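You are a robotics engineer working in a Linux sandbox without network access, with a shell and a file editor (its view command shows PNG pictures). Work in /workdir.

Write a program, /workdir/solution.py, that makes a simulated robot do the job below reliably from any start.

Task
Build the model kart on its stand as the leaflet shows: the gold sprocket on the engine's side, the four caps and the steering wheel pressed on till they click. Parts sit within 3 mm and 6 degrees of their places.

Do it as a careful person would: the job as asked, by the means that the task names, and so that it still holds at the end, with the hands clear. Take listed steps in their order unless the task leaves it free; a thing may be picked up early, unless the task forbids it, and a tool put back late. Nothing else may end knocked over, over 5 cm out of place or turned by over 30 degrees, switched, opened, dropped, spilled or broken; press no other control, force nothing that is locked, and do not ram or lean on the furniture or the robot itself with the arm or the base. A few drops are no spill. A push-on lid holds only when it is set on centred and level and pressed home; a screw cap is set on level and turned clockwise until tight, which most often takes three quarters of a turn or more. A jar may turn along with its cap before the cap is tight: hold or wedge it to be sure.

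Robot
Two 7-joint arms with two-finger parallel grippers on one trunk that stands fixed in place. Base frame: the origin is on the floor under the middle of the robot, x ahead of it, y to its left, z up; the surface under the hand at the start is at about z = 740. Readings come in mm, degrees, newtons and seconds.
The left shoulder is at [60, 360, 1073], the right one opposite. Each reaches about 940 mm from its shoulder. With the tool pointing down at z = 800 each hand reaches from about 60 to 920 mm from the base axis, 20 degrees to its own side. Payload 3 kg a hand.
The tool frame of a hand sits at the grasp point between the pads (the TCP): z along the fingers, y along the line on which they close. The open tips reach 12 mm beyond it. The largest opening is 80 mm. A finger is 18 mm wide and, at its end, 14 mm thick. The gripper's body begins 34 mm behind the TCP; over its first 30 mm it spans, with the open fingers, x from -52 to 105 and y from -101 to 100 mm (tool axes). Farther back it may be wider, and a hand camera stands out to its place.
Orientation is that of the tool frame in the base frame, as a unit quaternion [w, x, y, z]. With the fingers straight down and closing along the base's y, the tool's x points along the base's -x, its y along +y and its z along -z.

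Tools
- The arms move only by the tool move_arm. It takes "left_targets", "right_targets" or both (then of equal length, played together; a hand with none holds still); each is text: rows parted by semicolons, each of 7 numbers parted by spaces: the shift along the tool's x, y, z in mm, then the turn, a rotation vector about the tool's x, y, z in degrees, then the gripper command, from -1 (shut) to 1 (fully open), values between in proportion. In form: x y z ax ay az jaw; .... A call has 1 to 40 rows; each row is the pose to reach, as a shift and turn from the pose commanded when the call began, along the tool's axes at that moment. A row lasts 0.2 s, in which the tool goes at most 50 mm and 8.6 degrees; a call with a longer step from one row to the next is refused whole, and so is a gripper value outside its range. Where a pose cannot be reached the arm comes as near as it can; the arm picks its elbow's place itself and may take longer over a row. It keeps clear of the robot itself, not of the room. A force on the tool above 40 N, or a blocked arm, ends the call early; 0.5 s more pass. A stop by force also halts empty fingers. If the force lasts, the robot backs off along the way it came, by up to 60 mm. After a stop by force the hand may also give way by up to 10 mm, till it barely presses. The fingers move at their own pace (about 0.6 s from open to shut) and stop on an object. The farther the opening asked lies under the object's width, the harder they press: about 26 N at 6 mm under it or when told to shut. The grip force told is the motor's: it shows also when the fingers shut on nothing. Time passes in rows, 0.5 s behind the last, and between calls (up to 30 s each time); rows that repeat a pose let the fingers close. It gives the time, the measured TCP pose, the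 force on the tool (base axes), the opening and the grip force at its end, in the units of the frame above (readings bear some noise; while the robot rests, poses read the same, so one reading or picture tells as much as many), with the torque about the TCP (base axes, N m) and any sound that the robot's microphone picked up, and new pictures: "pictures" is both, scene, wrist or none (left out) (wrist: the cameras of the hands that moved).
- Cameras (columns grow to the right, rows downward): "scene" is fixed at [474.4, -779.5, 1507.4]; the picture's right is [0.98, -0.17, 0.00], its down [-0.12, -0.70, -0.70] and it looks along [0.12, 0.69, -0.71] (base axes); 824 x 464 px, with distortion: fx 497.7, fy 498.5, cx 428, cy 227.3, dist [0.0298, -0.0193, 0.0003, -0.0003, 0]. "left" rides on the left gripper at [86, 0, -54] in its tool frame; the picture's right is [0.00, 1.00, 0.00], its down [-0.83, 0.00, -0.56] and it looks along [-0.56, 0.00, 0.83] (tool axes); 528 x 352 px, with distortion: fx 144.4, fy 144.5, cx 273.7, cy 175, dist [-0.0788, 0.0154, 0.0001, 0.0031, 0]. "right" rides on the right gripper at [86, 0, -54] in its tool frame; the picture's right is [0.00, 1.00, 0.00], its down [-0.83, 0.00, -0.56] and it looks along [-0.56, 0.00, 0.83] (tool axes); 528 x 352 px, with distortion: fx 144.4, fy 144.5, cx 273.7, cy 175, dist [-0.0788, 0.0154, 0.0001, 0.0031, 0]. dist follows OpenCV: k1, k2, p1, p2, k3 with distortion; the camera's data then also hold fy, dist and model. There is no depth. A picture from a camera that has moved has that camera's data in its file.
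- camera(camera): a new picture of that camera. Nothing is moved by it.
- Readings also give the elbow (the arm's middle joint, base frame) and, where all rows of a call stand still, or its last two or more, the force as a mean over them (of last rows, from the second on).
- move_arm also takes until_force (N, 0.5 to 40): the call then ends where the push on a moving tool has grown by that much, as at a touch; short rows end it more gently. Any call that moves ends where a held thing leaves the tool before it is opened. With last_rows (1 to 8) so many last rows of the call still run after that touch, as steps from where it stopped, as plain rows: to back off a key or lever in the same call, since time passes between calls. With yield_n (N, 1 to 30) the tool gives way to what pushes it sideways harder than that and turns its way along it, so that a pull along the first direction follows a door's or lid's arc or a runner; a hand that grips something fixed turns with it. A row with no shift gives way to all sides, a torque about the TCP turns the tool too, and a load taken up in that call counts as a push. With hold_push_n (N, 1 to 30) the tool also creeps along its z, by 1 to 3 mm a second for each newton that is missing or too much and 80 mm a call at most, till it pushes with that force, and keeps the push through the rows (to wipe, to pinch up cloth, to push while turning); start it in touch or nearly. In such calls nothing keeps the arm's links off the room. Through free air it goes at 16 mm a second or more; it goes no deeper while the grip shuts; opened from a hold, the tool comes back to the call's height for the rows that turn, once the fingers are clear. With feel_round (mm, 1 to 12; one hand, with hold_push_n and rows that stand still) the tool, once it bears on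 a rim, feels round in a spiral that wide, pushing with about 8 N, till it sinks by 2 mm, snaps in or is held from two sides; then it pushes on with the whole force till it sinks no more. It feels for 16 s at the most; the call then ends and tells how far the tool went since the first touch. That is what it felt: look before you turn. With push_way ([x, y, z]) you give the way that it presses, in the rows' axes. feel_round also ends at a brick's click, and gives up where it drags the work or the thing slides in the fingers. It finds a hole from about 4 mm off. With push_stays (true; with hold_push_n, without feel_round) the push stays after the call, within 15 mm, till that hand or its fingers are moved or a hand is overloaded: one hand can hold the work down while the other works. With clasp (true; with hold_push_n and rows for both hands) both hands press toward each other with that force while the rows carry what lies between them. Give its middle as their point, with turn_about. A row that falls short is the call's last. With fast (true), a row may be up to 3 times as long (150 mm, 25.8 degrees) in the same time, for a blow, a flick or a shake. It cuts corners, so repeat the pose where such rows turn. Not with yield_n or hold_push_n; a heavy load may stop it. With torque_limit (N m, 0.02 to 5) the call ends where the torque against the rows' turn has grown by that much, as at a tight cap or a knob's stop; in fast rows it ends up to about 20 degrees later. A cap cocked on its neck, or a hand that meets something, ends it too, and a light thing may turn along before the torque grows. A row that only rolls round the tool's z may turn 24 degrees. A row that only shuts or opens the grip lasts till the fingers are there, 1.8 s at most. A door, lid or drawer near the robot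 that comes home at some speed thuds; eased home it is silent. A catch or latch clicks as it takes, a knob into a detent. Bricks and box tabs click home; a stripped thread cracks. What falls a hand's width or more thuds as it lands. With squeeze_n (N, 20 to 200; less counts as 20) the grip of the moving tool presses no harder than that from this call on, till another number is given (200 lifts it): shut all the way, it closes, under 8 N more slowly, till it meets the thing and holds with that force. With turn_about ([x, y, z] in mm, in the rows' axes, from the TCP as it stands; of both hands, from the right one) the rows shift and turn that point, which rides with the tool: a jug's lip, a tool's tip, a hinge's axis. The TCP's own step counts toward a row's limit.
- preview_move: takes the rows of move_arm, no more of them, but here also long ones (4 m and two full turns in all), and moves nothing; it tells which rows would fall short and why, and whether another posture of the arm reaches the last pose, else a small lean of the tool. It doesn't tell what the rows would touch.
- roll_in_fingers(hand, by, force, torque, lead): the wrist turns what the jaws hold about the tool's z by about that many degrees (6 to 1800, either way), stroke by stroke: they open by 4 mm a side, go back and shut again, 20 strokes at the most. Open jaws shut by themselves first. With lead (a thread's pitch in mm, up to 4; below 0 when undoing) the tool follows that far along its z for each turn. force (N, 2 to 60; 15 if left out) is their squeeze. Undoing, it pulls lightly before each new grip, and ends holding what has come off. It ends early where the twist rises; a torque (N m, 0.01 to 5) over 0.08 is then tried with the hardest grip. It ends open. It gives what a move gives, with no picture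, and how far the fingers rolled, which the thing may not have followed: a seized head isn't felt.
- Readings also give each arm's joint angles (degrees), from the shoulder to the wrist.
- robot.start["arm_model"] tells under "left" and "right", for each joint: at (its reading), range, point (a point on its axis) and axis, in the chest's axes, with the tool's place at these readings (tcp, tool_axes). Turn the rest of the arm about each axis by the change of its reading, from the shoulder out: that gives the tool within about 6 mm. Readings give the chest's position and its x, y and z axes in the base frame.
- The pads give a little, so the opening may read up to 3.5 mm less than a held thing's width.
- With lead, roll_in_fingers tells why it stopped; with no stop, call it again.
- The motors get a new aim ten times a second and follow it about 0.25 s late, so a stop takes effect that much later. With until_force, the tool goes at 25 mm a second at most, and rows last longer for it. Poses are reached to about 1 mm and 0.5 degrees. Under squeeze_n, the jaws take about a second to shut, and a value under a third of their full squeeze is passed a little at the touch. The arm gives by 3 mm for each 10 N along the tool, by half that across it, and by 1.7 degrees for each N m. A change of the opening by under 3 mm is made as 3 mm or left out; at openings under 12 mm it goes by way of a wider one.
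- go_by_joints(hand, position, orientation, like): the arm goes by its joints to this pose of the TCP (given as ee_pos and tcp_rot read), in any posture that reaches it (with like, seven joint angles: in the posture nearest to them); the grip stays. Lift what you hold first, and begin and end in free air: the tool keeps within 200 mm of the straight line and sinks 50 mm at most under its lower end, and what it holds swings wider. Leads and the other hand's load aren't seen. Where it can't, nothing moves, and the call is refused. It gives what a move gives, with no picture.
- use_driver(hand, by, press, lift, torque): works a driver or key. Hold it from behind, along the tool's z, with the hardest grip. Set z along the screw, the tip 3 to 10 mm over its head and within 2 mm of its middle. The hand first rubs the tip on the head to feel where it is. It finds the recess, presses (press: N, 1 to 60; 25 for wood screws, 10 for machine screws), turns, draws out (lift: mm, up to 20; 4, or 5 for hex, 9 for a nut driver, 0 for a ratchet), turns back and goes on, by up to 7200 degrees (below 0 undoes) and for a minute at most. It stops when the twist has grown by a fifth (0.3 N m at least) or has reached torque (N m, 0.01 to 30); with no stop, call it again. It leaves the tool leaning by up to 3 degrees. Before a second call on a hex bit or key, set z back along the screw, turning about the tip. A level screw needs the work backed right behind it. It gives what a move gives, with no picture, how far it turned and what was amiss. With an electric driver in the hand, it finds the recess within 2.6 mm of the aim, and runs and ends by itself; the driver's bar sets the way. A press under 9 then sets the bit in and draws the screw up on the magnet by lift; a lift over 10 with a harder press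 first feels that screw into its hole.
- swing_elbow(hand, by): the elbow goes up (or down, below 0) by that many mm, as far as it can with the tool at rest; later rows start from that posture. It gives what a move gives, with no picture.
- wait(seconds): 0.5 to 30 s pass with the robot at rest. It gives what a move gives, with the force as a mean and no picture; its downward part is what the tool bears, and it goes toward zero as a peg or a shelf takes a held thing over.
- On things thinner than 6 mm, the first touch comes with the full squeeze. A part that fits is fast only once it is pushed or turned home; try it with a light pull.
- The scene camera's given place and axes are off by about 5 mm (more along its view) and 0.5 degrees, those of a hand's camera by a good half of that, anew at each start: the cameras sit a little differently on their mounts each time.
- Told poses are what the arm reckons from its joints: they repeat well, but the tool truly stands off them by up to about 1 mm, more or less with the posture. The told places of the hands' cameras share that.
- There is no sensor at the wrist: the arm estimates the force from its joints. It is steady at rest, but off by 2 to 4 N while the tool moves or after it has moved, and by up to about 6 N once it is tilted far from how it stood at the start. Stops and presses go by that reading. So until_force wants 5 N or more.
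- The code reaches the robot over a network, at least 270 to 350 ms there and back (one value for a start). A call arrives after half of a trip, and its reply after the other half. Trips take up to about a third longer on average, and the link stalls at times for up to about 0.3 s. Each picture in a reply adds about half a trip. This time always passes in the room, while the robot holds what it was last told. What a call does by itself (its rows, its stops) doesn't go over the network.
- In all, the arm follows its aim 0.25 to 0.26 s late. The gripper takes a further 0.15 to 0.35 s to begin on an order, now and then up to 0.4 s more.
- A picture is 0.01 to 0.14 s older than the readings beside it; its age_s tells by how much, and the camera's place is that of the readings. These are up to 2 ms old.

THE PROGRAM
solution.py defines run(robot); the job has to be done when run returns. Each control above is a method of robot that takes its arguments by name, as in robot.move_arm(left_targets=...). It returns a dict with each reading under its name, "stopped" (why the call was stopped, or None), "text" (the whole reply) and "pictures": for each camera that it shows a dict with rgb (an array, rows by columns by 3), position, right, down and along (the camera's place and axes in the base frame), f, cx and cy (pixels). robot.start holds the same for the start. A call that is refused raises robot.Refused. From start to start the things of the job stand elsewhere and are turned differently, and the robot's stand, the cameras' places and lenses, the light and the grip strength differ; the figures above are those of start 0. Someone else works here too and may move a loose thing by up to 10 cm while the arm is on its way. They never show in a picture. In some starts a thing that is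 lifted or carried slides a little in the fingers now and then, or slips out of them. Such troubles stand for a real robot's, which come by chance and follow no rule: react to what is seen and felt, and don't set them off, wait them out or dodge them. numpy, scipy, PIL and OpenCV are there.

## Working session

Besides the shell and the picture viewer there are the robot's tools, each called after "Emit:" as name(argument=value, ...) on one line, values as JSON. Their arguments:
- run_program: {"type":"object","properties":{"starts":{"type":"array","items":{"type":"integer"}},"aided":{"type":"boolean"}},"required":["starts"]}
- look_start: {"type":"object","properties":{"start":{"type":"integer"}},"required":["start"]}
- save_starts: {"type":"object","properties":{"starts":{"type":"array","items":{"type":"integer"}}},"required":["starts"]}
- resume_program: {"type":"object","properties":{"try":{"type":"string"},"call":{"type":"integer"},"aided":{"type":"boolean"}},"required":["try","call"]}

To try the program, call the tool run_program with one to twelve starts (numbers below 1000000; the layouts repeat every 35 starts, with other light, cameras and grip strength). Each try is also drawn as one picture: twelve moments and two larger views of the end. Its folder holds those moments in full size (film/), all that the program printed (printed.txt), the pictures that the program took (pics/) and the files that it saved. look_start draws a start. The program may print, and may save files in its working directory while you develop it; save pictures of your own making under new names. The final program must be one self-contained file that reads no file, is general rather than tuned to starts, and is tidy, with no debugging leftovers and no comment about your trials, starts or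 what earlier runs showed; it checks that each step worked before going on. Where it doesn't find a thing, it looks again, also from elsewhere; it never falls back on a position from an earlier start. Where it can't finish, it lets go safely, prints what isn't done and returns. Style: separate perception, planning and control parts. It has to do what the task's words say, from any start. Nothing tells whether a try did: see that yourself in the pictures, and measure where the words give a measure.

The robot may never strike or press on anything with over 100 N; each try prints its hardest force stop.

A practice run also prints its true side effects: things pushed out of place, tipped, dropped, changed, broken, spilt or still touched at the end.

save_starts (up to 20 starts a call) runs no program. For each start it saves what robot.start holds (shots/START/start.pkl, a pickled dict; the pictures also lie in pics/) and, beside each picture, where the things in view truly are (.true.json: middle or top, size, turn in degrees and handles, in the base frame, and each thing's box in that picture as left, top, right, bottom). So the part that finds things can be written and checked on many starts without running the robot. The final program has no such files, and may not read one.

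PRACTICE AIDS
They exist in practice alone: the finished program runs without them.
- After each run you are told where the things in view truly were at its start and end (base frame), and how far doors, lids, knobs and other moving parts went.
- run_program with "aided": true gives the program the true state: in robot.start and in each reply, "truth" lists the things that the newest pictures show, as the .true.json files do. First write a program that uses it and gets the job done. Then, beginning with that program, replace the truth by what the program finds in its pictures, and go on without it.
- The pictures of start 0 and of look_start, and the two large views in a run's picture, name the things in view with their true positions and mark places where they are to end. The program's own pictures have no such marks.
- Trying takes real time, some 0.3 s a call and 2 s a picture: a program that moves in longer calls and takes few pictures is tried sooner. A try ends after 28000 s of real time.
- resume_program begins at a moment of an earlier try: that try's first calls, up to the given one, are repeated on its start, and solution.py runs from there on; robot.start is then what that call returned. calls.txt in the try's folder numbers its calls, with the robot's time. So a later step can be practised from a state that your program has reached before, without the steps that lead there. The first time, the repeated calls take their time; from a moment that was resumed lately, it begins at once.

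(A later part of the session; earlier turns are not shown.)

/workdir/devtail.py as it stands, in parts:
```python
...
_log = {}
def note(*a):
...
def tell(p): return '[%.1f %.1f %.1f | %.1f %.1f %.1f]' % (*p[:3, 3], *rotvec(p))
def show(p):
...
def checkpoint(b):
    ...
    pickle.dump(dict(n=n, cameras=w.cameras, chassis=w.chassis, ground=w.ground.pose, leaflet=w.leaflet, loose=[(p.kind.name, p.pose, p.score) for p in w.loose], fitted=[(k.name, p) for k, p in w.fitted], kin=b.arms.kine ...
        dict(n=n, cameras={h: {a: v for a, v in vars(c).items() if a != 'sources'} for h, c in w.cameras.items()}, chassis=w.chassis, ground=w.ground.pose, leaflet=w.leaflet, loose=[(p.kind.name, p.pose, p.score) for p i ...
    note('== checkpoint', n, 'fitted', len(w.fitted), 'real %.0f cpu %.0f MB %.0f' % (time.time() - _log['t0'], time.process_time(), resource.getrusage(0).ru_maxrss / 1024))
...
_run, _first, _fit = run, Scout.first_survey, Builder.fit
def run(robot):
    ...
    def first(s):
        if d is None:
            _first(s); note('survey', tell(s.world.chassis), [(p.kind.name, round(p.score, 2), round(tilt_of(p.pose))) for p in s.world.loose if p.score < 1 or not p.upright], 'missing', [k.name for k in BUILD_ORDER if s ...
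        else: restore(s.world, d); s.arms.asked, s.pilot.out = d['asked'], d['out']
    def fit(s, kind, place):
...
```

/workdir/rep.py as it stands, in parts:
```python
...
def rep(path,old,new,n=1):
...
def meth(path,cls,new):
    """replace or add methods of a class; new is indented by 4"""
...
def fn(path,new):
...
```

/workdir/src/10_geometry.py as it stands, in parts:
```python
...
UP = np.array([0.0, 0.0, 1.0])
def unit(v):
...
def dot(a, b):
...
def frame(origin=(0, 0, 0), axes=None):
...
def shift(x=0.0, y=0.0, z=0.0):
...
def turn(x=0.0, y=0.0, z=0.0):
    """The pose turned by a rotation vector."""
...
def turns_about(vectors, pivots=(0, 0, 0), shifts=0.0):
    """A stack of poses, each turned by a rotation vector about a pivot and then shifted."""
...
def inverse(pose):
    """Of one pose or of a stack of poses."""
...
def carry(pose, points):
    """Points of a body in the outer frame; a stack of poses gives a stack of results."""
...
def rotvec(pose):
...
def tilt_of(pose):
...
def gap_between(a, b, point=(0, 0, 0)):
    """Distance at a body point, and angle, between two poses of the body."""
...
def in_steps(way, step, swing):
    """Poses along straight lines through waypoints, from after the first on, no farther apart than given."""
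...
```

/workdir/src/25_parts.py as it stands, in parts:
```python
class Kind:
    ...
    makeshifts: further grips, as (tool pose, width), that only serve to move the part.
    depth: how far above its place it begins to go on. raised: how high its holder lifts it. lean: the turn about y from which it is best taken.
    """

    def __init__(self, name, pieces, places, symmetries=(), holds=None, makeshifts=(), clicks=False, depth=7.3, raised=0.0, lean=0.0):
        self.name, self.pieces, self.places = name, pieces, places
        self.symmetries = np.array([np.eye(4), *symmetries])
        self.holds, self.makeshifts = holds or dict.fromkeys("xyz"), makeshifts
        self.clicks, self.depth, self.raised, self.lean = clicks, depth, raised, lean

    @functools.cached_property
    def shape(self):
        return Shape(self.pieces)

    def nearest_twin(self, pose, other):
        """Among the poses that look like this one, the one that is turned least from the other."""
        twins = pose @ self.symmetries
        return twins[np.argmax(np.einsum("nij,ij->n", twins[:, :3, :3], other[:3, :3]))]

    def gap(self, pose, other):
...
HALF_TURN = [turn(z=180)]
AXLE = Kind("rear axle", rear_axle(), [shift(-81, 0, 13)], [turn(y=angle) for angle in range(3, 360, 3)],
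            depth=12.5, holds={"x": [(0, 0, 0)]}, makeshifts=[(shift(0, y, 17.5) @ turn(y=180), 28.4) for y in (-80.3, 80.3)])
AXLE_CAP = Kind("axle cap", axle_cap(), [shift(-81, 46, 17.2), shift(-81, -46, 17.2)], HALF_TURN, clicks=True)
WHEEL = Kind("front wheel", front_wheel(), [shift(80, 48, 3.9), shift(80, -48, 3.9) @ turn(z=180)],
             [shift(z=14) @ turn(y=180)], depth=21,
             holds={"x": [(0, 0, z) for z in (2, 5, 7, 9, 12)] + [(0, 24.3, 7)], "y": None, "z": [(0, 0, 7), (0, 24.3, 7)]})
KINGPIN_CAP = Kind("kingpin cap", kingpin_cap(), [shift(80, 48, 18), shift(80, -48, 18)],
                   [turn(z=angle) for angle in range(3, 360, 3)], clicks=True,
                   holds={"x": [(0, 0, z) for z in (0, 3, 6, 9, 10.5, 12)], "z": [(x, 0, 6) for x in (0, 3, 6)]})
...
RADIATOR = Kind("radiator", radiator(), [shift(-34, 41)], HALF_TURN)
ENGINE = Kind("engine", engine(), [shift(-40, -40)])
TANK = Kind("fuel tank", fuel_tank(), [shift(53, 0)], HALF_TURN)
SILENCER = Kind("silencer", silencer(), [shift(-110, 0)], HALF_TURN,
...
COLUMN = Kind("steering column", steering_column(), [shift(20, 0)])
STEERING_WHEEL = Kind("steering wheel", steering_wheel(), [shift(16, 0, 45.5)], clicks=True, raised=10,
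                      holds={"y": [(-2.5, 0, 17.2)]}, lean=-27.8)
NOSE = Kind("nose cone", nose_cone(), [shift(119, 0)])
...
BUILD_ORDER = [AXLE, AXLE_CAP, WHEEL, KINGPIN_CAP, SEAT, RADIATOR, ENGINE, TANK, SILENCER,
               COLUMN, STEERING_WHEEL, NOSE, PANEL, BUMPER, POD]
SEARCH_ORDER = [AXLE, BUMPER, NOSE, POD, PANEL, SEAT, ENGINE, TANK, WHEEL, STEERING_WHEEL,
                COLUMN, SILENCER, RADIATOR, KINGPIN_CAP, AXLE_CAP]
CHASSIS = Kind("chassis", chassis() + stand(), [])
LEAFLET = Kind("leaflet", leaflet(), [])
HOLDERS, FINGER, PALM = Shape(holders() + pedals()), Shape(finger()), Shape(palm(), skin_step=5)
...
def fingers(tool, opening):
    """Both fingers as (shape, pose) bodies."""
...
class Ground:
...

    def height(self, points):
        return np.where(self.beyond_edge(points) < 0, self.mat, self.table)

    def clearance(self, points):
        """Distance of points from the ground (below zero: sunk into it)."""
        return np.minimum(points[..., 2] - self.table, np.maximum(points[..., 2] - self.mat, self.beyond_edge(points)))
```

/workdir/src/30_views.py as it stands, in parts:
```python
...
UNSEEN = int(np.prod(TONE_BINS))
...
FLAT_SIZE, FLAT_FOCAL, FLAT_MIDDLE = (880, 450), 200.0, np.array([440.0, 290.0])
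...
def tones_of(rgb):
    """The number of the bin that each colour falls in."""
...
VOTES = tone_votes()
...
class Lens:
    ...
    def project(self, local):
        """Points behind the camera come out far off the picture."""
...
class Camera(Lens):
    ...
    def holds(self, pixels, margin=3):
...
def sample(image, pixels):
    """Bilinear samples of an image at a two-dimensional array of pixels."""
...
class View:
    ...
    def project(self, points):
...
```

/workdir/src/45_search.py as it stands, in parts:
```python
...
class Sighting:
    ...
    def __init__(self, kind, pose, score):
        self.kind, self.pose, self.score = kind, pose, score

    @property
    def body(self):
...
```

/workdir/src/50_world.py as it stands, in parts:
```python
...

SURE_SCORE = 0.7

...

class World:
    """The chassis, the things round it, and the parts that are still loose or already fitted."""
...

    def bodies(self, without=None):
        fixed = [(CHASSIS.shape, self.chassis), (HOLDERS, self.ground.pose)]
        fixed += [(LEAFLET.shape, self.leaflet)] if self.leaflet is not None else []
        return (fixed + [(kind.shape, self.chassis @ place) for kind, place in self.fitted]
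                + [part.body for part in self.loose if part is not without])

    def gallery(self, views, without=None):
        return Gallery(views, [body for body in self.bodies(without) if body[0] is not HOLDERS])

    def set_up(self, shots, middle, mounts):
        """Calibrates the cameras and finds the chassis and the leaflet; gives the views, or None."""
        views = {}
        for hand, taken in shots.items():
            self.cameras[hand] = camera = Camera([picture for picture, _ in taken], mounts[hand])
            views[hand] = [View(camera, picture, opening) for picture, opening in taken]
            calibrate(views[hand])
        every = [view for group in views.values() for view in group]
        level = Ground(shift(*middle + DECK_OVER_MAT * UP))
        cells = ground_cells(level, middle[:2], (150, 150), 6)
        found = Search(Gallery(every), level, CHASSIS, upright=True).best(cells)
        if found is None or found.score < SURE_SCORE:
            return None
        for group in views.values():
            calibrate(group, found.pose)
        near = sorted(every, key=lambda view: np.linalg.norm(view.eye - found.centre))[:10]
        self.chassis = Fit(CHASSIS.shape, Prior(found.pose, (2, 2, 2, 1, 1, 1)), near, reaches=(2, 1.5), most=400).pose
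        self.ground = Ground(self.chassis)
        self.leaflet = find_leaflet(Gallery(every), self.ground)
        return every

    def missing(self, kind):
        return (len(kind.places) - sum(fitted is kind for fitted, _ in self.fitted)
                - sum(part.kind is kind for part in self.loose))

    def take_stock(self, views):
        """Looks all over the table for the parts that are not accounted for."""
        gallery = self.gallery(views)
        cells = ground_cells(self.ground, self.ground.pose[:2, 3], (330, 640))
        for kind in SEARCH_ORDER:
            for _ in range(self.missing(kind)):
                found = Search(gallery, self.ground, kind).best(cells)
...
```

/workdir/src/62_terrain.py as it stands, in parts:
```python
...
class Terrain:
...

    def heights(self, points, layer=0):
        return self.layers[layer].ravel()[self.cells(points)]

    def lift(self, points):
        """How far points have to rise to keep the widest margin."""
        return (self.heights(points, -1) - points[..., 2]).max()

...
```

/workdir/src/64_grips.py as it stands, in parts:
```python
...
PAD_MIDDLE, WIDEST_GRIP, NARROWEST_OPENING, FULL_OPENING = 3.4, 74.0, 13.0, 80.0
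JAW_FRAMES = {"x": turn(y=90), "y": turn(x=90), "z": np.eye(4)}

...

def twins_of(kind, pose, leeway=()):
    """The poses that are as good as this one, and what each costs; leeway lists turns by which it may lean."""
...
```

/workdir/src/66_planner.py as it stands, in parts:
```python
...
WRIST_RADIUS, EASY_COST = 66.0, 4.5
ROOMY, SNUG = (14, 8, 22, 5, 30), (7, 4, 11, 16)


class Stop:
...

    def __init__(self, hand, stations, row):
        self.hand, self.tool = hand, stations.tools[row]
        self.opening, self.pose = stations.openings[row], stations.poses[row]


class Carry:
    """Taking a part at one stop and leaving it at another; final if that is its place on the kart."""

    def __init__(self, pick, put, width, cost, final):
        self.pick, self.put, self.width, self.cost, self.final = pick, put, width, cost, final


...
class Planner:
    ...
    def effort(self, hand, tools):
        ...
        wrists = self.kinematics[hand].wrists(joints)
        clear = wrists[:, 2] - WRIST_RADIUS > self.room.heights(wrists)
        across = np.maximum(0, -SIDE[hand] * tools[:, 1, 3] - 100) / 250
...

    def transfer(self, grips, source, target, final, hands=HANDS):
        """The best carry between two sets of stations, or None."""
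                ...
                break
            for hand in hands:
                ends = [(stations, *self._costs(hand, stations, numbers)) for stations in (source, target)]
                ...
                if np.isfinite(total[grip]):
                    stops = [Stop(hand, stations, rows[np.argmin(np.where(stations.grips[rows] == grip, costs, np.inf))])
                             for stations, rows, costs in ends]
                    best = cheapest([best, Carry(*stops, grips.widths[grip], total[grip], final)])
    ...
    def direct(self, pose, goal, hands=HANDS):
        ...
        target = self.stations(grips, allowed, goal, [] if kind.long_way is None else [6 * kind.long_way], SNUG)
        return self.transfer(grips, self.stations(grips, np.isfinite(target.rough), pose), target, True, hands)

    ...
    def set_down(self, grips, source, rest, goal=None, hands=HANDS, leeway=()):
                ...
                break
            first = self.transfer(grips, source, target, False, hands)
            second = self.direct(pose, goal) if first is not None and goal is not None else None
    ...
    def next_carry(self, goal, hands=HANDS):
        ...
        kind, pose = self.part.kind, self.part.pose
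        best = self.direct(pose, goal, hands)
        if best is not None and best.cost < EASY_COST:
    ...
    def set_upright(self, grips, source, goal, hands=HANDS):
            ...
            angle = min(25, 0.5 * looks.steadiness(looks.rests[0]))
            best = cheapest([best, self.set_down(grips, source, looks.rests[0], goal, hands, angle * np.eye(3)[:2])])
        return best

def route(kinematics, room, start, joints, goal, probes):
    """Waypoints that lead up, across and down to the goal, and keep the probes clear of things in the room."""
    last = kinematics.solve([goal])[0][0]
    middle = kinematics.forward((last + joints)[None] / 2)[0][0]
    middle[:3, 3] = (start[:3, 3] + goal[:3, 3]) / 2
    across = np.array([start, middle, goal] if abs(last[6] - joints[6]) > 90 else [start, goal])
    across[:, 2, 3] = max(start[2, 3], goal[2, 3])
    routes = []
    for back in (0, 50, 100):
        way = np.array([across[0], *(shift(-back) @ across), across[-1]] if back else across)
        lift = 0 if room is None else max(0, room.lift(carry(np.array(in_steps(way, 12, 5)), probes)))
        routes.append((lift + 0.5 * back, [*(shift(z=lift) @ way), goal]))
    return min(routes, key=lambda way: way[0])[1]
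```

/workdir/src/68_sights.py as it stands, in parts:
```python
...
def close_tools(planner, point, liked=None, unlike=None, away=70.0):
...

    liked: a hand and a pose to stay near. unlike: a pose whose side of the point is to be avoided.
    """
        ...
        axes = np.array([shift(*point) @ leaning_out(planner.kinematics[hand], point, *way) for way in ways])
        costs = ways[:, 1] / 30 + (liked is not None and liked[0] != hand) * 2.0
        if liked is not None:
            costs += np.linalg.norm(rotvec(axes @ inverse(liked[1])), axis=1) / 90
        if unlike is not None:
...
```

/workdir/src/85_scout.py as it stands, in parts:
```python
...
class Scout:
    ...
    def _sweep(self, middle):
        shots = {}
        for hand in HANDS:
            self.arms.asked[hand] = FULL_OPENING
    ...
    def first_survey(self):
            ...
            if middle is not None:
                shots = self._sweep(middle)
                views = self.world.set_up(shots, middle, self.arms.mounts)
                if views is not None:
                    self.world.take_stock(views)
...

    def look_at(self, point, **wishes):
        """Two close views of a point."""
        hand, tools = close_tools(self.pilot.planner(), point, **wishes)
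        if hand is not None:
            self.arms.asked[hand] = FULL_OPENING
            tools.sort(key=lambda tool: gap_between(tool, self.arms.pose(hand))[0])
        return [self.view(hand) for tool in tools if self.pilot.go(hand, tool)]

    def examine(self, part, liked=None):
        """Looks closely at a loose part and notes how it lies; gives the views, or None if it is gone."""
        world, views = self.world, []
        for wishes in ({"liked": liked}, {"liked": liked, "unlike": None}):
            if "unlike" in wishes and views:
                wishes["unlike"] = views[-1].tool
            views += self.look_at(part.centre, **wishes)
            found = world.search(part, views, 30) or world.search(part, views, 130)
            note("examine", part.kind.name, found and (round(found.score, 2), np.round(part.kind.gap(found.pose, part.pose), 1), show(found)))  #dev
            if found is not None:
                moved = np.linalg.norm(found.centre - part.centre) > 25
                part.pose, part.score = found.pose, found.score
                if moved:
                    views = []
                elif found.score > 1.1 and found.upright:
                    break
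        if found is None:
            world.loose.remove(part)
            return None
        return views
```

```bash
cd /workdir; sed -n '1,/^class Sighting/p' src/45_search.py; sed -n '1,/^class Camera/p' src/30_views.py | cut -c1-200
```

```text
# ======================================================================================
# Perception: finding parts by their paints
# ======================================================================================

def spread_directions(count):
    heights = 1 - (2 * np.arange(count) + 1) / count
    angles = np.arange(count) * np.pi * (3 - np.sqrt(5))
    return np.c_[np.sqrt(1 - heights ** 2) * np.cos(angles), np.sqrt(1 - heights ** 2) * np.sin(angles), heights]


def evenly(weights, count):
    """Rows picked in proportion to their weights, in an order in which each beginning is a fair share."""
    ticks = (np.arange(count) * 0.618034 + 0.3) % 1 * weights.sum()
    return np.minimum(np.searchsorted(np.cumsum(weights), ticks), len(weights) - 1)


def levelled(up):
    """The least turn that brings a direction upright."""
    axis = np.cross(up, UP)
    axis = unit(axis) if np.linalg.norm(axis) > 1e-6 else np.array([1.0, 0, 0])
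    return turn(*(axis * np.degrees(np.arccos(np.clip(up[2], -1, 1)))))


def visible_skin(shape, eye, count):
    """Some of the skin points that an eye sees."""
    facing = np.maximum(dot(shape.skin_normal, unit(eye - shape.skin)), 0) ** 1.5 * shape.skin_area
    rows = evenly(facing, count)
    depth = shape.cast(eye, unit(shape.skin[rows] - eye))[0]
    return rows[np.abs(depth - np.linalg.norm(shape.skin[rows] - eye, axis=1)) < 1.5]


def shading(shape, pose, views):
    """From -1 to 1: how well the faces that look upward are the lighter ones of their paint."""
    lights, ups = [np.zeros(1)], [np.zeros(1)]
    for view in views:
        rows = visible_skin(shape, carry(inverse(pose), view.eye), 160)
        pixels = view.project(carry(pose, shape.skin[rows]))
        rgb, paints = sample(view.image, pixels[None])[0], shape.skin_colour[rows]
        usable = view.camera.holds(pixels) & (VOTES[paints, tones_of(rgb)] > 0)
        for paint in np.unique(paints[usable]):
            chosen = usable & (paints == paint)
            light, up = features_of(rgb[chosen])[:, 0], shape.skin_normal[rows[chosen]] @ pose[2, :3]
            lights.append(light - light.mean())
            ups.append(up - up.mean())
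    lights, ups = np.concatenate(lights), np.concatenate(ups)
    return lights @ ups / (np.linalg.norm(lights) * np.linalg.norm(ups) + 0.002 * len(ups))


DIRECTIONS = spread_directions(150).astype(np.float32)
IS_INSIDE = np.arange(72) % 3 != 2


class Looks:
    """How a shape looks from all sides: spots on it with their paints, and spots just beside it."""

    def __init__(self, shape):
        self.shape = shape
        sides = [self._spots(direction) for direction in DIRECTIONS]
        self.spots = np.array([np.c_[spots, np.ones(len(spots))].T for spots, _ in sides], np.float32)
        self.paints = np.array([paints for _, paints in sides])
        self.rests = self._rests()
        self.anchors = [self._anchor(rest[2, :3]) for rest in self.rests]
        self.hull = np.vstack([shape.corners[::len(shape.corners) // 80 + 1], shape.skin[evenly(shape.skin_area, 80)]])

    def _spots(self, direction):
        shape = self.shape
        eye = shape.centre + direction * max(200, 2 * shape.radius)
        spots, paints = np.zeros((len(IS_INSIDE), 3)), np.zeros(len(IS_INSIDE), int)
        rows = visible_skin(shape, eye, 240)
        rarity = np.bincount(shape.skin_colour[rows])[shape.skin_colour[rows]] ** -0.4
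        rows = rows[evenly(rarity * np.where(shape.skin_colour[rows] == STEEL, 0.6, 1), IS_INSIDE.sum())]
        spots[IS_INSIDE], paints[IS_INSIDE] = shape.skin[rows], shape.skin_colour[rows]
        rows, points, outward = shape.contours(eye)
        picks = evenly(shape.edges[rows, 14], 160)
        beside = points[picks] + outward[picks] * (2.8 + 0.008 * shape.radius)
        free = np.isinf(shape.cast(eye, unit(beside - eye))[0])
        free &= np.isinf(shape.cast(eye, unit((beside + points[picks]) / 2 - eye))[0])
        chosen = evenly(free + 1e-9, (~IS_INSIDE).sum())
        spots[~IS_INSIDE] = beside[chosen]
        paints[~IS_INSIDE] = shape.colours[shape.edges[rows[picks[chosen]], 13].astype(int)]
        return spots, paints

    def _rests(self):
        """The poses in which the shape can lie on the plane z = 0, the upright one first."""
        shape = self.shape
        middle = np.average(shape.skin, axis=0, weights=shape.skin_area)
        faces = ConvexHull(shape.corners).equations
        heights = -(faces[:, :3] @ middle + faces[:, 3])
        feet = middle + heights[:, None] * faces[:, :3]
        steady = np.array([(faces[:, :3] @ foot + faces[:, 3]).max() < 0.03 for foot in feet])
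        ups = [UP]
        for face in np.argsort(heights):
            if steady[face] and (np.array(ups) @ -faces[face, :3]).max() < np.cos(np.radians(24)):
                ups.append(-faces[face, :3])
        return np.array([shift(z=-(shape.corners @ up).min()) @ levelled(up) for up in ups])

    def _anchor(self, up):
        """A point in the midst of a patch of one paint, as seen from above, and that paint."""
        shape = self.shape
        eye = shape.centre + 400 * up
        rows = visible_skin(shape, eye, 60)
        ring = spread_directions(40)[10:30] * [1, 1, 0] @ levelled(up)[:3, :3]
        around = shape.skin[rows, None] + np.vstack([2.5 * ring, 5 * ring])
        paints = shape.cast(eye, unit(around.reshape(-1, 3) - eye))[1].reshape(len(rows), -1)
        own = shape.skin_colour[rows]
        worth = (paints == own[:, None]).mean(1) * np.where(own == STEEL, 0.6, np.where(own > WHITE, 1.2, 1))
        best = np.argmax(worth - 0.001 * np.linalg.norm(shape.skin[rows] - shape.centre, axis=1))
        return shape.skin[rows[best]], own[best]

    def steadiness(self, rest):
        """By how many degrees the shape can be tipped from a rest before it falls over."""
        corners = carry(rest, self.shape.corners)
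        base = corners[corners[:, 2] < corners[:, 2].min() + 0.7, :2]
        middle = carry(rest, np.average(self.shape.skin, axis=0, weights=self.shape.skin_area))
        ways = unit(DIRECTIONS[:, :2])
        return np.degrees(np.arctan2(((base - middle[:2]) @ ways.T).max(0).min(), middle[2]))


@functools.cache
def looks_of(kind):
    return Looks(kind.shape)


class Gallery:
    """Views in which parts are looked for; what is already accounted for gets blanked."""

    def __init__(self, views, known=()):
        self.views = views
        self.tones = np.array([view.flat_tones() for view in views])
        self.flats = np.array([view.flat for view in views], np.float32)
        self.eyes = np.array([view.eye for view in views])
        self.unblanked = self.tones[:, ::4, ::4] != UNSEEN
        self.known = []
        for shape, pose in known:
            self.claim(shape, pose)

    def claim(self, shape, pose):
        self.known.append((shape, pose))
        for view, tones in zip(self.views, self.tones):
            view.blank(tones, shape, pose, 0.5)

    @staticmethod
    def _pixels(spots):
        depth = np.maximum(spots[..., 2, :], 1e-3)
        return (np.clip(spots[..., 1, :] / depth + 0.5, 0, FLAT_SIZE[1] - 1).astype(np.int32),
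                np.clip(spots[..., 0, :] / depth + 0.5, 0, FLAT_SIZE[0] - 1).astype(np.int32))

    def nearest(self, points, count):
        """For each point, the numbers of the nearest views that show it."""
        rows, columns = self._pixels(self.flats @ np.c_[points, np.ones(len(points))].T.astype(np.float32))
        shown = self.unblanked[np.arange(len(self.views))[:, None], rows // 4, columns // 4]
        return np.argsort(cdist(points, self.eyes) + 1000 * ~shown.T, axis=1)[:, :count]

    def votes_at(self, points, numbers, paint):
        """The mean vote for a paint at each point, over the given views."""
        spots = self.flats[numbers] @ np.c_[points, np.ones(len(points))].astype(np.float32)[:, None, :, None]
        tones = self.tones[(numbers[..., None], *self._pixels(spots))][..., 0]
        return VOTES[paint, tones].sum(1) / ((tones != UNSEEN).sum(1) + 0.5)

    def likeness(self, looks, poses, numbers, count=len(IS_INSIDE)):
        """From -1 to 1: how much each pose looks like what its views show."""
        signs = np.where(IS_INSIDE, 1.0, -1.1)[:count].astype(np.float32)
        out = np.empty(len(poses))
        for first in range(0, len(poses), 2000):
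            some, views = poses[first:first + 2000].astype(np.float32), numbers[first:first + 2000]
            eyes = (self.eyes[views] - carry(some, looks.shape.centre)[:, None]).astype(np.float32)
            sides = np.argmax(eyes @ some[:, :3, :3] @ DIRECTIONS.T, axis=2)
            spots = self.flats[views] @ some[:, None] @ looks.spots[sides, :, :count]
            tones = self.tones[(views[..., None], *self._pixels(spots))]
            weights = 1 / np.linalg.norm(eyes, axis=2)
            votes = VOTES[looks.paints[sides, :count], tones]
            votes = np.where(signs < 0, np.maximum(votes + 0.8, 0) * (tones != UNSEEN), votes)
            seen = (tones != UNSEEN) @ (signs > 0).astype(np.float32) / (signs > 0).sum()
            out[first:first + 2000] = ((votes @ signs * weights).sum(1) / (signs > 0).sum()
                                       / ((0.75 * seen + 0.25) * weights).sum(1))
        return out


def distinct(kind, poses, scores, count, apart, turned):
    """The best poses, leaving out those that lie near a better one."""
    centres, kept = carry(poses, kind.shape.centre), []
    free = np.argsort(-scores)[:40 * count]
    twins = kind.symmetries[::max(1, len(kind.symmetries) // 24), :3, :3]
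    while len(free) and len(kept) < count:
        kept.append(free[0])
        traces = np.einsum("nij,mij->nm", poses[free, :3, :3], poses[free[0], :3, :3] @ twins).max(1)
        near = np.linalg.norm(centres[free] - centres[free[0]], axis=1) < apart
        free = free[~(near & (traces > 1 + 2 * np.cos(np.radians(turned))))]
    return poses[kept]


class Sighting:
# ======================================================================================
# Perception: colours and pictures
# ======================================================================================

# Each paint is a mix of clouds: share, middle and spread in (lightness, redness, blueness).
PAINTS = {
    MAT: [(0.1, 4.21, -0.38, -0.21, 0.22, 0.04, 0.03), (0.9, 4.57, -0.43, -0.23, 0.19, 0.03, 0.02)],
    WOOD: [(0.1, 4.30, 0.14, -0.22, 0.36, 0.05, 0.11), (0.9, 4.94, 0.18, -0.27, 0.21, 0.03, 0.03)],
    BLACK: [(0.2, 3.43, -0.15, -0.13, 0.38, 0.10, 0.05), (0.8, 3.82, 0.03, -0.01, 0.34, 0.04, 0.03)],
    GREY: [(0.3, 4.10, -0.04, -0.06, 0.26, 0.07, 0.04), (0.7, 4.80, 0.02, 0.02, 0.26, 0.03, 0.03)],
    STEEL: [(0.3, 4.14, -0.30, -0.18, 0.26, 0.09, 0.05), (0.2, 4.37, -0.07, -0.01, 0.31, 0.07, 0.12),
            (0.5, 4.85, 0.02, -0.01, 0.32, 0.04, 0.04)],
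    WHITE: [(0.3, 4.49, -0.05, -0.10, 0.25, 0.05, 0.04), (0.7, 5.20, 0.06, -0.04, 0.22, 0.05, 0.03)],
    RED: [(0.2, 3.84, 0.94, -0.24, 0.24, 0.19, 0.06), (0.8, 4.38, 1.02, -0.10, 0.22, 0.13, 0.04)],
    ORANGE: [(0.5, 4.39, 0.74, -0.67, 0.31, 0.05, 0.09), (0.5, 4.66, 0.65, -0.48, 0.21, 0.06, 0.07)],
    YELLOW: [(0.6, 4.36, 0.20, -1.37, 0.33, 0.04, 0.24), (0.4, 4.71, 0.19, -1.04, 0.21, 0.04, 0.15)],
    GOLD: [(0.4, 3.76, 0.10, -1.22, 0.25, 0.16, 0.27), (0.6, 4.44, 0.21, -0.93, 0.31, 0.08, 0.21)],
    BLUE: [(0.7, 4.47, -0.34, 0.52, 0.24, 0.06, 0.04), (0.3, 4.50, -0.22, 0.43, 0.26, 0.06, 0.05)],
    PURPLE: [(0.4, 3.98, 0.17, 0.42, 0.24, 0.07, 0.08), (0.6, 4.16, 0.31, 0.59, 0.20, 0.04, 0.05)],
    GREEN: [(0.4, 3.98, -0.65, -0.56, 0.24, 0.07, 0.05), (0.6, 4.21, -0.47, -0.44, 0.25, 0.07, 0.06)],
    PAPER: [(0.7, 4.95, 0.06, -0.08, 0.25, 0.03, 0.03), (0.3, 4.50, 0.08, -0.07, 0.40, 0.10, 0.06)],
}
MAT_RGB, WOOD_RGB = np.array([70.0, 112.0, 87.0]), np.array([162.0, 134.0, 100.0])
TONE_LOW, TONE_STEP, TONE_BINS = np.array([2.4, -1.0, -1.9]), np.array([0.14, 0.035, 0.035]), (25, 72, 80)
UNSEEN = int(np.prod(TONE_BINS))
CAMERA_IN_TOOL = frame((86, 0, -54)) @ turn(y=-34.2) @ turn(z=90)
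LAST_CLEAR_ROW = 272
FLAT_SIZE, FLAT_FOCAL, FLAT_MIDDLE = (880, 450), 200.0, np.array([440.0, 290.0])


def features_of(rgb):
    """Lightness, redness and blueness of white-balanced colours."""
    logs = np.log(rgb + 10)
    return np.stack([logs.mean(-1), logs[..., 0] - logs[..., 1], logs[..., 2] - logs[..., 1]], axis=-1)


def tones_of(rgb):
    """The number of the bin that each colour falls in."""
    bins = np.clip(np.rint((features_of(rgb) - TONE_LOW) / TONE_STEP), 0, np.array(TONE_BINS) - 1).astype(np.int32)
    return (bins[..., 0] * TONE_BINS[1] + bins[..., 1]) * TONE_BINS[2] + bins[..., 2]


def tone_votes():
    """How much each tone speaks for each paint, pure or blurred into the ground: from -1 to 1; 0 if unseen."""
    features = (TONE_LOW + TONE_STEP * np.indices(TONE_BINS).reshape(3, -1).T).astype(np.float32)
    blurs = [(0.7, 0.0, MAT_RGB)] + [(0.05, part, rgb) for part in (0.12, 0.25, 0.4) for rgb in (MAT_RGB, WOOD_RGB)]
    chances = np.zeros((len(PAINTS), UNSEEN), np.float32)
    for paint, clouds in PAINTS.items():
        for (share, light, red, blue, *spread), (weight, part, ground) in itertools.product(clouds, blurs):
            rgb = np.exp(light - (red + blue) / 3 + np.array([red, 0, blue])) - 10
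            middle, spread = features_of((1 - part) * rgb + part * ground), 1.15 * np.array(spread)
            off = ((features - middle.astype(np.float32)) / spread.astype(np.float32)) ** 2 @ np.ones(3, np.float32)
            chances[paint] += share * weight / spread.prod() / (1 + off / 9) ** 6
    shares = np.array([1.0 if paint in (MAT, WOOD) else 0.03 for paint in PAINTS])
    rest = shares @ chances - shares[:, None] * chances + 0.3
    return np.pad((chances - rest) / (chances + rest), ((0, 0), (0, 1))).astype(np.float32)


VOTES = tone_votes()


def greenish(rgb):
    return (rgb[..., 1] > 1.2 * rgb[..., 0]) & (rgb[..., 1] > 1.1 * rgb[..., 2]) & (rgb[..., 1] > 55)


class Lens:
    """Turns points in a camera's axes into pixels."""

    def __init__(self, picture):
        self.focal = np.array([picture["f"], picture.get("fy", picture["f"])])
        self.middle = np.array([picture["cx"], picture["cy"]])
        self.dist = np.array(picture.get("dist", np.zeros(5)), float)

    def project(self, local):
        """Points behind the camera come out far off the picture."""
        depth = np.maximum(local[..., 2], 1e-2)
        x, y = np.clip(local[..., 0] / depth, -4, 4), np.clip(local[..., 1] / depth, -4, 4)
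        k1, k2, p1, p2, k3 = self.dist
        r2 = x * x + y * y
        gain = 1 + r2 * (k1 + r2 * (k2 + r2 * k3))
        bent = np.stack([x * gain + 2 * p1 * x * y + p2 * (r2 + 2 * x * x),
                         y * gain + 2 * p2 * x * y + p1 * (r2 + 2 * y * y)], axis=-1)
        return bent * self.focal + self.middle


def camera_pose(picture):
    axes = np.c_[picture["right"], picture["down"], picture["along"]]
    return frame(picture["position"], Rotation.from_matrix(axes).as_matrix())


class Camera(Lens):
```

```bash
cd /workdir && cat rep.py && cp -r src v/src014 && sed -n '1,23p;248,257p' src/10_geometry.py && cat pl.py | cut -c1-240
```

```text
"""rep(path, old, new): exact unique replace"""
def rep(path,old,new,n=1):
    p='/workdir/src/'+path if '/' not in path else path; s=open(p).read(); assert s.count(old)>=1,('missing',old); assert n==0 or s.count(old)==n,('count',s.count(old),old); open(p,'w').write(s.replace(old,new))
import ast
def meth(path,cls,new):
    """replace or add methods of a class; new is indented by 4"""
    import textwrap
    p='/workdir/src/'+path; src=textwrap.dedent(new).strip('\n'); NL=src.split('\n')
    for f in ast.parse(src).body:
        s=open(p).read(); L=s.split('\n'); C=[c for c in ast.parse(s).body if getattr(c,'name','')==cls][0]
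        st=min([f.lineno]+[d.lineno for d in f.decorator_list]); t=[('    '+l if l else l) for l in NL[st-1:f.end_lineno]]
        o=[g for g in C.body if getattr(g,'name',0)==f.name]
        if o: o=o[0]; L[min([o.lineno]+[d.lineno for d in o.decorator_list])-1:o.end_lineno]=t
        else: L[C.end_lineno:C.end_lineno]=['']+t
        open(p,'w').write('\n'.join(L))
def drop(path,name,cls=None):
    p='/workdir/src/'+path; s=open(p).read(); L=s.split('\n'); B=ast.parse(s).body
    if cls: B=[c for c in B if getattr(c,'name','')==cls][0].body
    o=[g for g in B if getattr(g,'name',0)==name][0]; del L[min([o.lineno]+[d.lineno for d in o.decorator_list])-(2 if cls else 3):o.end_lineno]; open(p,'w').write('\n'.join(L))
def fn(path,new):
    from setfn import setfn; setfn('/workdir/src/'+path,new.strip('\n'))
"""Builds the model kart on its stand with two arms and their hand cameras.

Parts of this file: geometry, the kit (shapes and places), perception, planning, control.
Lengths are in mm, angles in degrees and poses are 4 x 4 matrices.
"""
import copy
import functools
import itertools

import cv2
import numpy as np
from scipy import ndimage
from scipy.spatial import ConvexHull, cKDTree
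from scipy.spatial.distance import cdist
from scipy.spatial.transform import Rotation

# ======================================================================================
# Geometry
# ======================================================================================

UP = np.array([0.0, 0.0, 1.0])


def in_steps(way, step, swing):
    """Poses along straight lines through waypoints, from after the first on, no farther apart than given."""
    poses = []
    for start, goal in zip(way, way[1:]):
        distance, angle = gap_between(start, goal)
        count = int(np.ceil(max(distance / step, angle / swing) - 1e-3))
        poses += [blend(start, goal, (k + 1) / count) for k in range(count)]
    return poses or [way[-1]]


from sv import *
import sys
def world_of(s):
    w=pickle.load(open('v/w%d.pkl'%s,'rb')); W=World(); W.chassis=w['chassis']; W.ground=Ground(W.chassis); W.leaflet=w['leaflet']; W.loose=[Sighting(KIND[n],p,1) for n,p in w['loose']]
    st=pickle.load(open('runs/011_start%d/survey.pkl'%s,'rb'))['start']; return W,{h:Kinematics(st,h) for h in HANDS}
tl=lambda k,p:tilt_of(k.nearest_twin(p,np.eye(4)))
if __name__=='__main__':
  for s in map(int,sys.argv[1:]):
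    W,K=world_of(s); t=time.time(); out=[]
    for k in BUILD_ORDER:
        for place in k.places:
            p=[p for p in W.loose if p.kind is k][0]; m=''; t0=tl(k,p.pose); xy=p.centre[:2]
            for i in range(4):
                c=Planner(W,K,p).next_carry(W.chassis@place)
                if c is None: m+=' NONE'; break
                m+=' %s%.1f'%(c.pick.hand[0],c.cost)
                if c.final: break
                p.pose=c.put.pose; m+='>t%.0f'%tl(k,p.pose)
            if i or c is None or c.cost>4: out.append('%s(t%.0f %.0f,%.0f):%s;'%(k.name,t0,*xy,m))
            W.loose.remove(p); W.fitted.append((k,place))
    print(s,'%.0fs'%(time.time()-t),' '.join(out),flush=True)
```

```bash
cd /workdir && cat > src/80_arms.py <<'E'
# ======================================================================================
# Control: the arms
# ======================================================================================

TOUCH = 7.0


class Slip(Exception):
    """What a hand held has left its fingers or turned in them."""


class Arms:
    """Moves the hands and keeps the newest readings."""

    def __init__(self, robot):
        self.robot = robot
        self.biases = dict.fromkeys(HANDS, np.zeros(3))
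        self._read(robot.start)
        self.pairs = {hand: [(self.pose(hand), camera_pose(robot.start["pictures"][hand]))] for hand in HANDS}
        self.mounts = {hand: mount_of(self.pairs[hand])[0] for hand in HANDS}
        self.kinematics = {hand: Kinematics(robot.start, hand) for hand in HANDS}
        self.asked = dict.fromkeys(HANDS, FULL_OPENING)
        self.held_widths = {}
        self.clicks = 0

    def _read(self, reply):
        self.reply = reply
        self.poses = {hand: shift(*self.biases[hand]) @ self._told_pose(hand) for hand in HANDS}

    def _told_pose(self, hand):
        w, x, y, z = self.reply[hand + "_tcp_rot"]
        return frame(self.reply[hand + "_ee_pos"], Rotation.from_quat([x, y, z, w]).as_matrix())

    def _moved(self, hand, reply):
        self._read(reply)
        self.clicks += any(sound in reply.get("heard", "") for sound in ("snap", "click"))
        if hand in self.held_widths and abs(self.opening(hand) - self.held_widths[hand]) > 3:
            del self.held_widths[hand]
            raise Slip
        return not reply["stopped"]

    def align(self):
        """Brings the hands' readings into line with the told places of their cameras."""
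        for hand in HANDS:
            self.mounts[hand], self.biases[hand] = mount_of(self.pairs[hand])
        self._read(self.reply)

    def pose(self, hand):
        return self.poses[hand]

    def opening(self, hand):
        return self.reply[hand + "_grip_width"]

    def joints(self, hand):
        return np.array(self.reply[hand + "_joint angles"])

    def is_at(self, hand, goal, slack=3.0):
        distance, angle = gap_between(self.pose(hand), goal)
        return distance < slack and angle < 0.7 * slack

    def _rows(self, hand, steps, **options):
        jaw = 2 * self.asked[hand] / FULL_OPENING - 1
        rows = np.c_[steps[:, :3, 3], rotvec(steps), np.full(len(steps), jaw)]
        text = "; ".join(" ".join(f"{value:.3f}" for value in row) for row in rows)
        return self._moved(hand, self.robot.move_arm(**{hand + "_targets": text}, **options))

    def glide(self, hand, *goals, step=42.0, swing=7.5, rest=0, **options):
        """Goes in straight lines through the goals and rests for some rows; tells whether nothing stopped it."""
        poses = np.array(in_steps([self.pose(hand), *goals], step, swing) + [goals[-1]] * rest)
        return all(self._rows(hand, inverse(self.pose(hand)) @ poses[first:first + 40], **options)
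                   for first in range(0, len(poses), 40))

    def creep(self, hand, goal, step=4.0, force=TOUCH):
        """Goes slowly and stops at a touch; tells whether it got to the goal."""
        self.glide(hand, goal, step=step, swing=3, rest=1, until_force=force)
        return self.is_at(hand, goal, 2)

    def set_opening(self, hand, opening):
        self.held_widths.pop(hand, None)
        self.asked[hand] = opening
        self._rows(hand, np.eye(4)[None])

    def grip(self, hand, width):
        """Shuts the fingers; tells whether they hold something of that width."""
        self.set_opening(hand, 0)
        if -3 < self.opening(hand) - width < 2.5:
            self.held_widths[hand] = self.opening(hand)
        return hand in self.held_widths

    def push_down(self, hand, force, rows, **options):
        down = (self.pose(hand)[:3, :3].T @ -UP).tolist()
        self._rows(hand, np.array([np.eye(4)] * rows), hold_push_n=force, push_way=down, **options)

    def go_by_joints(self, hand, goal):
        x, y, z, w = Rotation.from_matrix(goal[:3, :3]).as_quat()
        like = self.kinematics[hand].solve([goal])[0][0]
        try:
            self._moved(hand, self.robot.go_by_joints(hand=hand, position=goal[:3, 3].tolist(),
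                                                      orientation=[w, x, y, z], like=like.tolist()))
        except self.robot.Refused:
            return False
        return self.is_at(hand, goal, 5)

    def shoot(self, hand):
        """A picture from a hand's camera, and the opening of its fingers."""
        picture = self.robot.camera(camera=hand)["pictures"][hand]
        self.pairs[hand].append((self._told_pose(hand), camera_pose(picture)))
        note("      settle", tell(inverse(self.poses[hand]) @ camera_pose(picture) @ inverse(self.mounts[hand])), picture["age_s"])  #dev
        self.poses[hand] = camera_pose(picture) @ inverse(self.mounts[hand])
        return picture, self.opening(hand)


class Pilot:
    """Takes the hands through free air; the one that isn't working is parked."""

    def __init__(self, arms, world):
        self.arms, self.world = arms, world
        self.out = set(HANDS)

    def planner(self, part=None, shunned=()):
        return Planner(self.world, self.arms.kinematics, part, shunned)

    def park(self, hand):
        """Takes an empty hand out of the way; it opens only once it is there."""
        if not self._follow(hand, parking(hand), hand_probes(self.arms.opening(hand))):
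            self._unwind(hand, parking(hand), hand_probes(self.arms.opening(hand)))
        self.out.discard(hand)

    def go(self, hand, goal, load=np.zeros((0, 3)), alone=True):
        """Brings the hand, with the points of its load, to the goal; tells whether it got there."""
        for other in self.out - {hand} if alone else ():
            self.park(other)
        self.out.add(hand)
        probes = np.vstack([hand_probes(self.arms.opening(hand)), finger_probes(np.array(self.arms.asked[hand])), load])
        return self._follow(hand, goal, probes) or (self._unwind(hand, goal, probes) and self._follow(hand, goal, probes))

    def _follow(self, hand, goal, probes):
        arms = self.arms
        room = self.planner().room if self.world.chassis is not None else None
        arms.glide(hand, *route(arms.kinematics[hand], room, arms.pose(hand), arms.joints(hand), goal, probes), rest=1)
        return arms.is_at(hand, goal, 5)

    def _unwind(self, hand, goal, probes):
        """Goes up into free air, and there by its joints into a posture that suits the goal."""
        note("go failed", hand, gap_between(self.arms.pose(hand), goal), self.arms.joints(hand))  #dev
        spot = parking(hand)[:3, 3] * [1, 0.8, 1]
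        self.arms.glide(hand, shift(z=40) @ self.arms.pose(hand))
        self._follow(hand, frame(spot, self.arms.pose(hand)[:3, :3]), probes)
        return self.arms.go_by_joints(hand, frame(spot, goal[:3, :3]))


E
cat > src/88_handler.py <<'E'
# ======================================================================================
# Control: handling one part
# ======================================================================================

SEATED, FEELING_REACH, FEELING_FORCE, PRESSES, FINGER_TIP = 3.3, 4, 8, (20, 25, 30), 12.0


class Handler:
    """Takes, carries and leaves one part at a time. While it holds one, hand, kind and in_hand tell how."""

    def __init__(self, scout):
        self.scout, self.pilot, self.arms, self.world = scout, scout.pilot, scout.arms, scout.world
        self.hand = self.kind = self.in_hand = None

    @property
    def pose(self):
        """Where the held part is."""
        return self.arms.pose(self.hand) @ self.in_hand

    @property
    def hold(self):
        return Hold(self.kind, self.in_hand, self.arms.opening(self.hand))

    @property
    def load(self):
        return np.zeros((0, 3)) if self.hand is None else carry(self.in_hand, probes_of(self.kind.shape, 8.0))

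    def _above(self, tool, opening, least=25.0):
        """The pose above a tool pose that is clear of everything."""
        probes = np.vstack([hand_probes(opening), self.load])
        return shift(z=max(least, self.pilot.planner().room.lift(carry(tool, probes)))) @ tool

    def _tool_for(self, pose, height=0.0):
        """The tool pose that holds the part at some height above a pose."""
        return shift(z=height) @ pose @ inverse(self.in_hand)

    def _bring_over(self, stop):
        return self.pilot.go(self.hand, self._above(self._tool_for(stop.pose), stop.opening), self.load)

    def _look_at_hold(self):
        view = self.scout.view(self.hand)
        self.in_hand = place_in_hand(self.kind, self.in_hand, view)
        return view

    def _let_go(self, opening):
        """Opens the hand and draws it up; tells which hand that was."""
        hand, self.hand = self.hand, None
        self.arms.set_opening(hand, opening)
        self.arms.glide(hand, shift(z=25) @ self.arms.pose(hand), step=7)
        return hand

    def pick(self, part, plan, views):
        """Takes the part and lifts it; tells whether that worked."""
        arms, stop, hand = self.arms, plan.pick, plan.pick.hand
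        arms.asked[hand] = stop.opening
        above = self._above(stop.tool, stop.opening)
        if not self.pilot.go(hand, above):
            return False
        pose = self.world.confirm(part, stop.pose, views, self.scout.view(hand))
        if pose is None:
            return False
        tool = pose @ inverse(stop.pose) @ stop.tool
        reached = arms.creep(hand, tool)
        if reached and not arms.is_at(hand, tool, 0.9):
            arms.creep(hand, tool)
        note("reach", reached, tell(inverse(tool) @ arms.pose(hand)))  #dev
        if reached and arms.grip(hand, plan.width):
            note("grip", arms.opening(hand), plan.width)  #dev
            self.world.loose.remove(part)
            self.hand, self.kind = hand, part.kind
            self.in_hand = part.kind.as_gripped(inverse(arms.pose(hand)) @ pose, arms.opening(hand))
            self.in_hand[1, 3] += (inverse(tool) @ pose - inverse(arms.pose(hand)) @ pose)[1, 3]
            if arms.creep(hand, shift(z=16) @ tool, force=2 * TOUCH):
                arms.glide(hand, self._above(tool, stop.opening, 40), rest=1)
                self._look_at_hold()
                return True
            self.world.loose.append(part)
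            self.hand = None
        note("pick failed", arms.opening(hand), plan.width)  #dev
        arms.set_opening(hand, stop.opening)
        arms.glide(hand, above, step=10)
        return False

    def stop_for(self, stop):
        """The planned stop, or a new one if the part doesn't sit in the hand as planned; None if there is none."""
        distance, angle = gap_between(self._tool_for(stop.pose), stop.tool)
        if distance < 3 and angle < 6:
            return stop
        note("replanning", distance, angle)  #dev
        return self.pilot.planner().release(self.hand, self.hold, stop.pose)

    def set_down(self, stop):
        """Leaves the part on the mat."""
        if self._bring_over(stop):
            self.arms.creep(self.hand, self._tool_for(stop.pose, 4))
            self.arms.creep(self.hand, self._tool_for(stop.pose, -2), step=1)
            self.world.loose.append(Sighting(self.kind, self.pose, 0))
            self._let_go(stop.opening)

    def lay_aside(self):
        """Leaves the part on any free spot, upright if that can be."""
        for stop in self.pilot.planner().ways_down(self.hand, self.hold):
            self.set_down(stop)
            if self.hand is None:
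                return
        raise Trouble(f"there is no place to put the {self.kind.name} down")

    def hand_over(self, plan):
        """Passes the part to the other hand in the air."""
        arms, giver, taker = self.arms, plan.put, plan.onward.pick
        if not self.pilot.go(giver.hand, self._tool_for(giver.pose), self.load):
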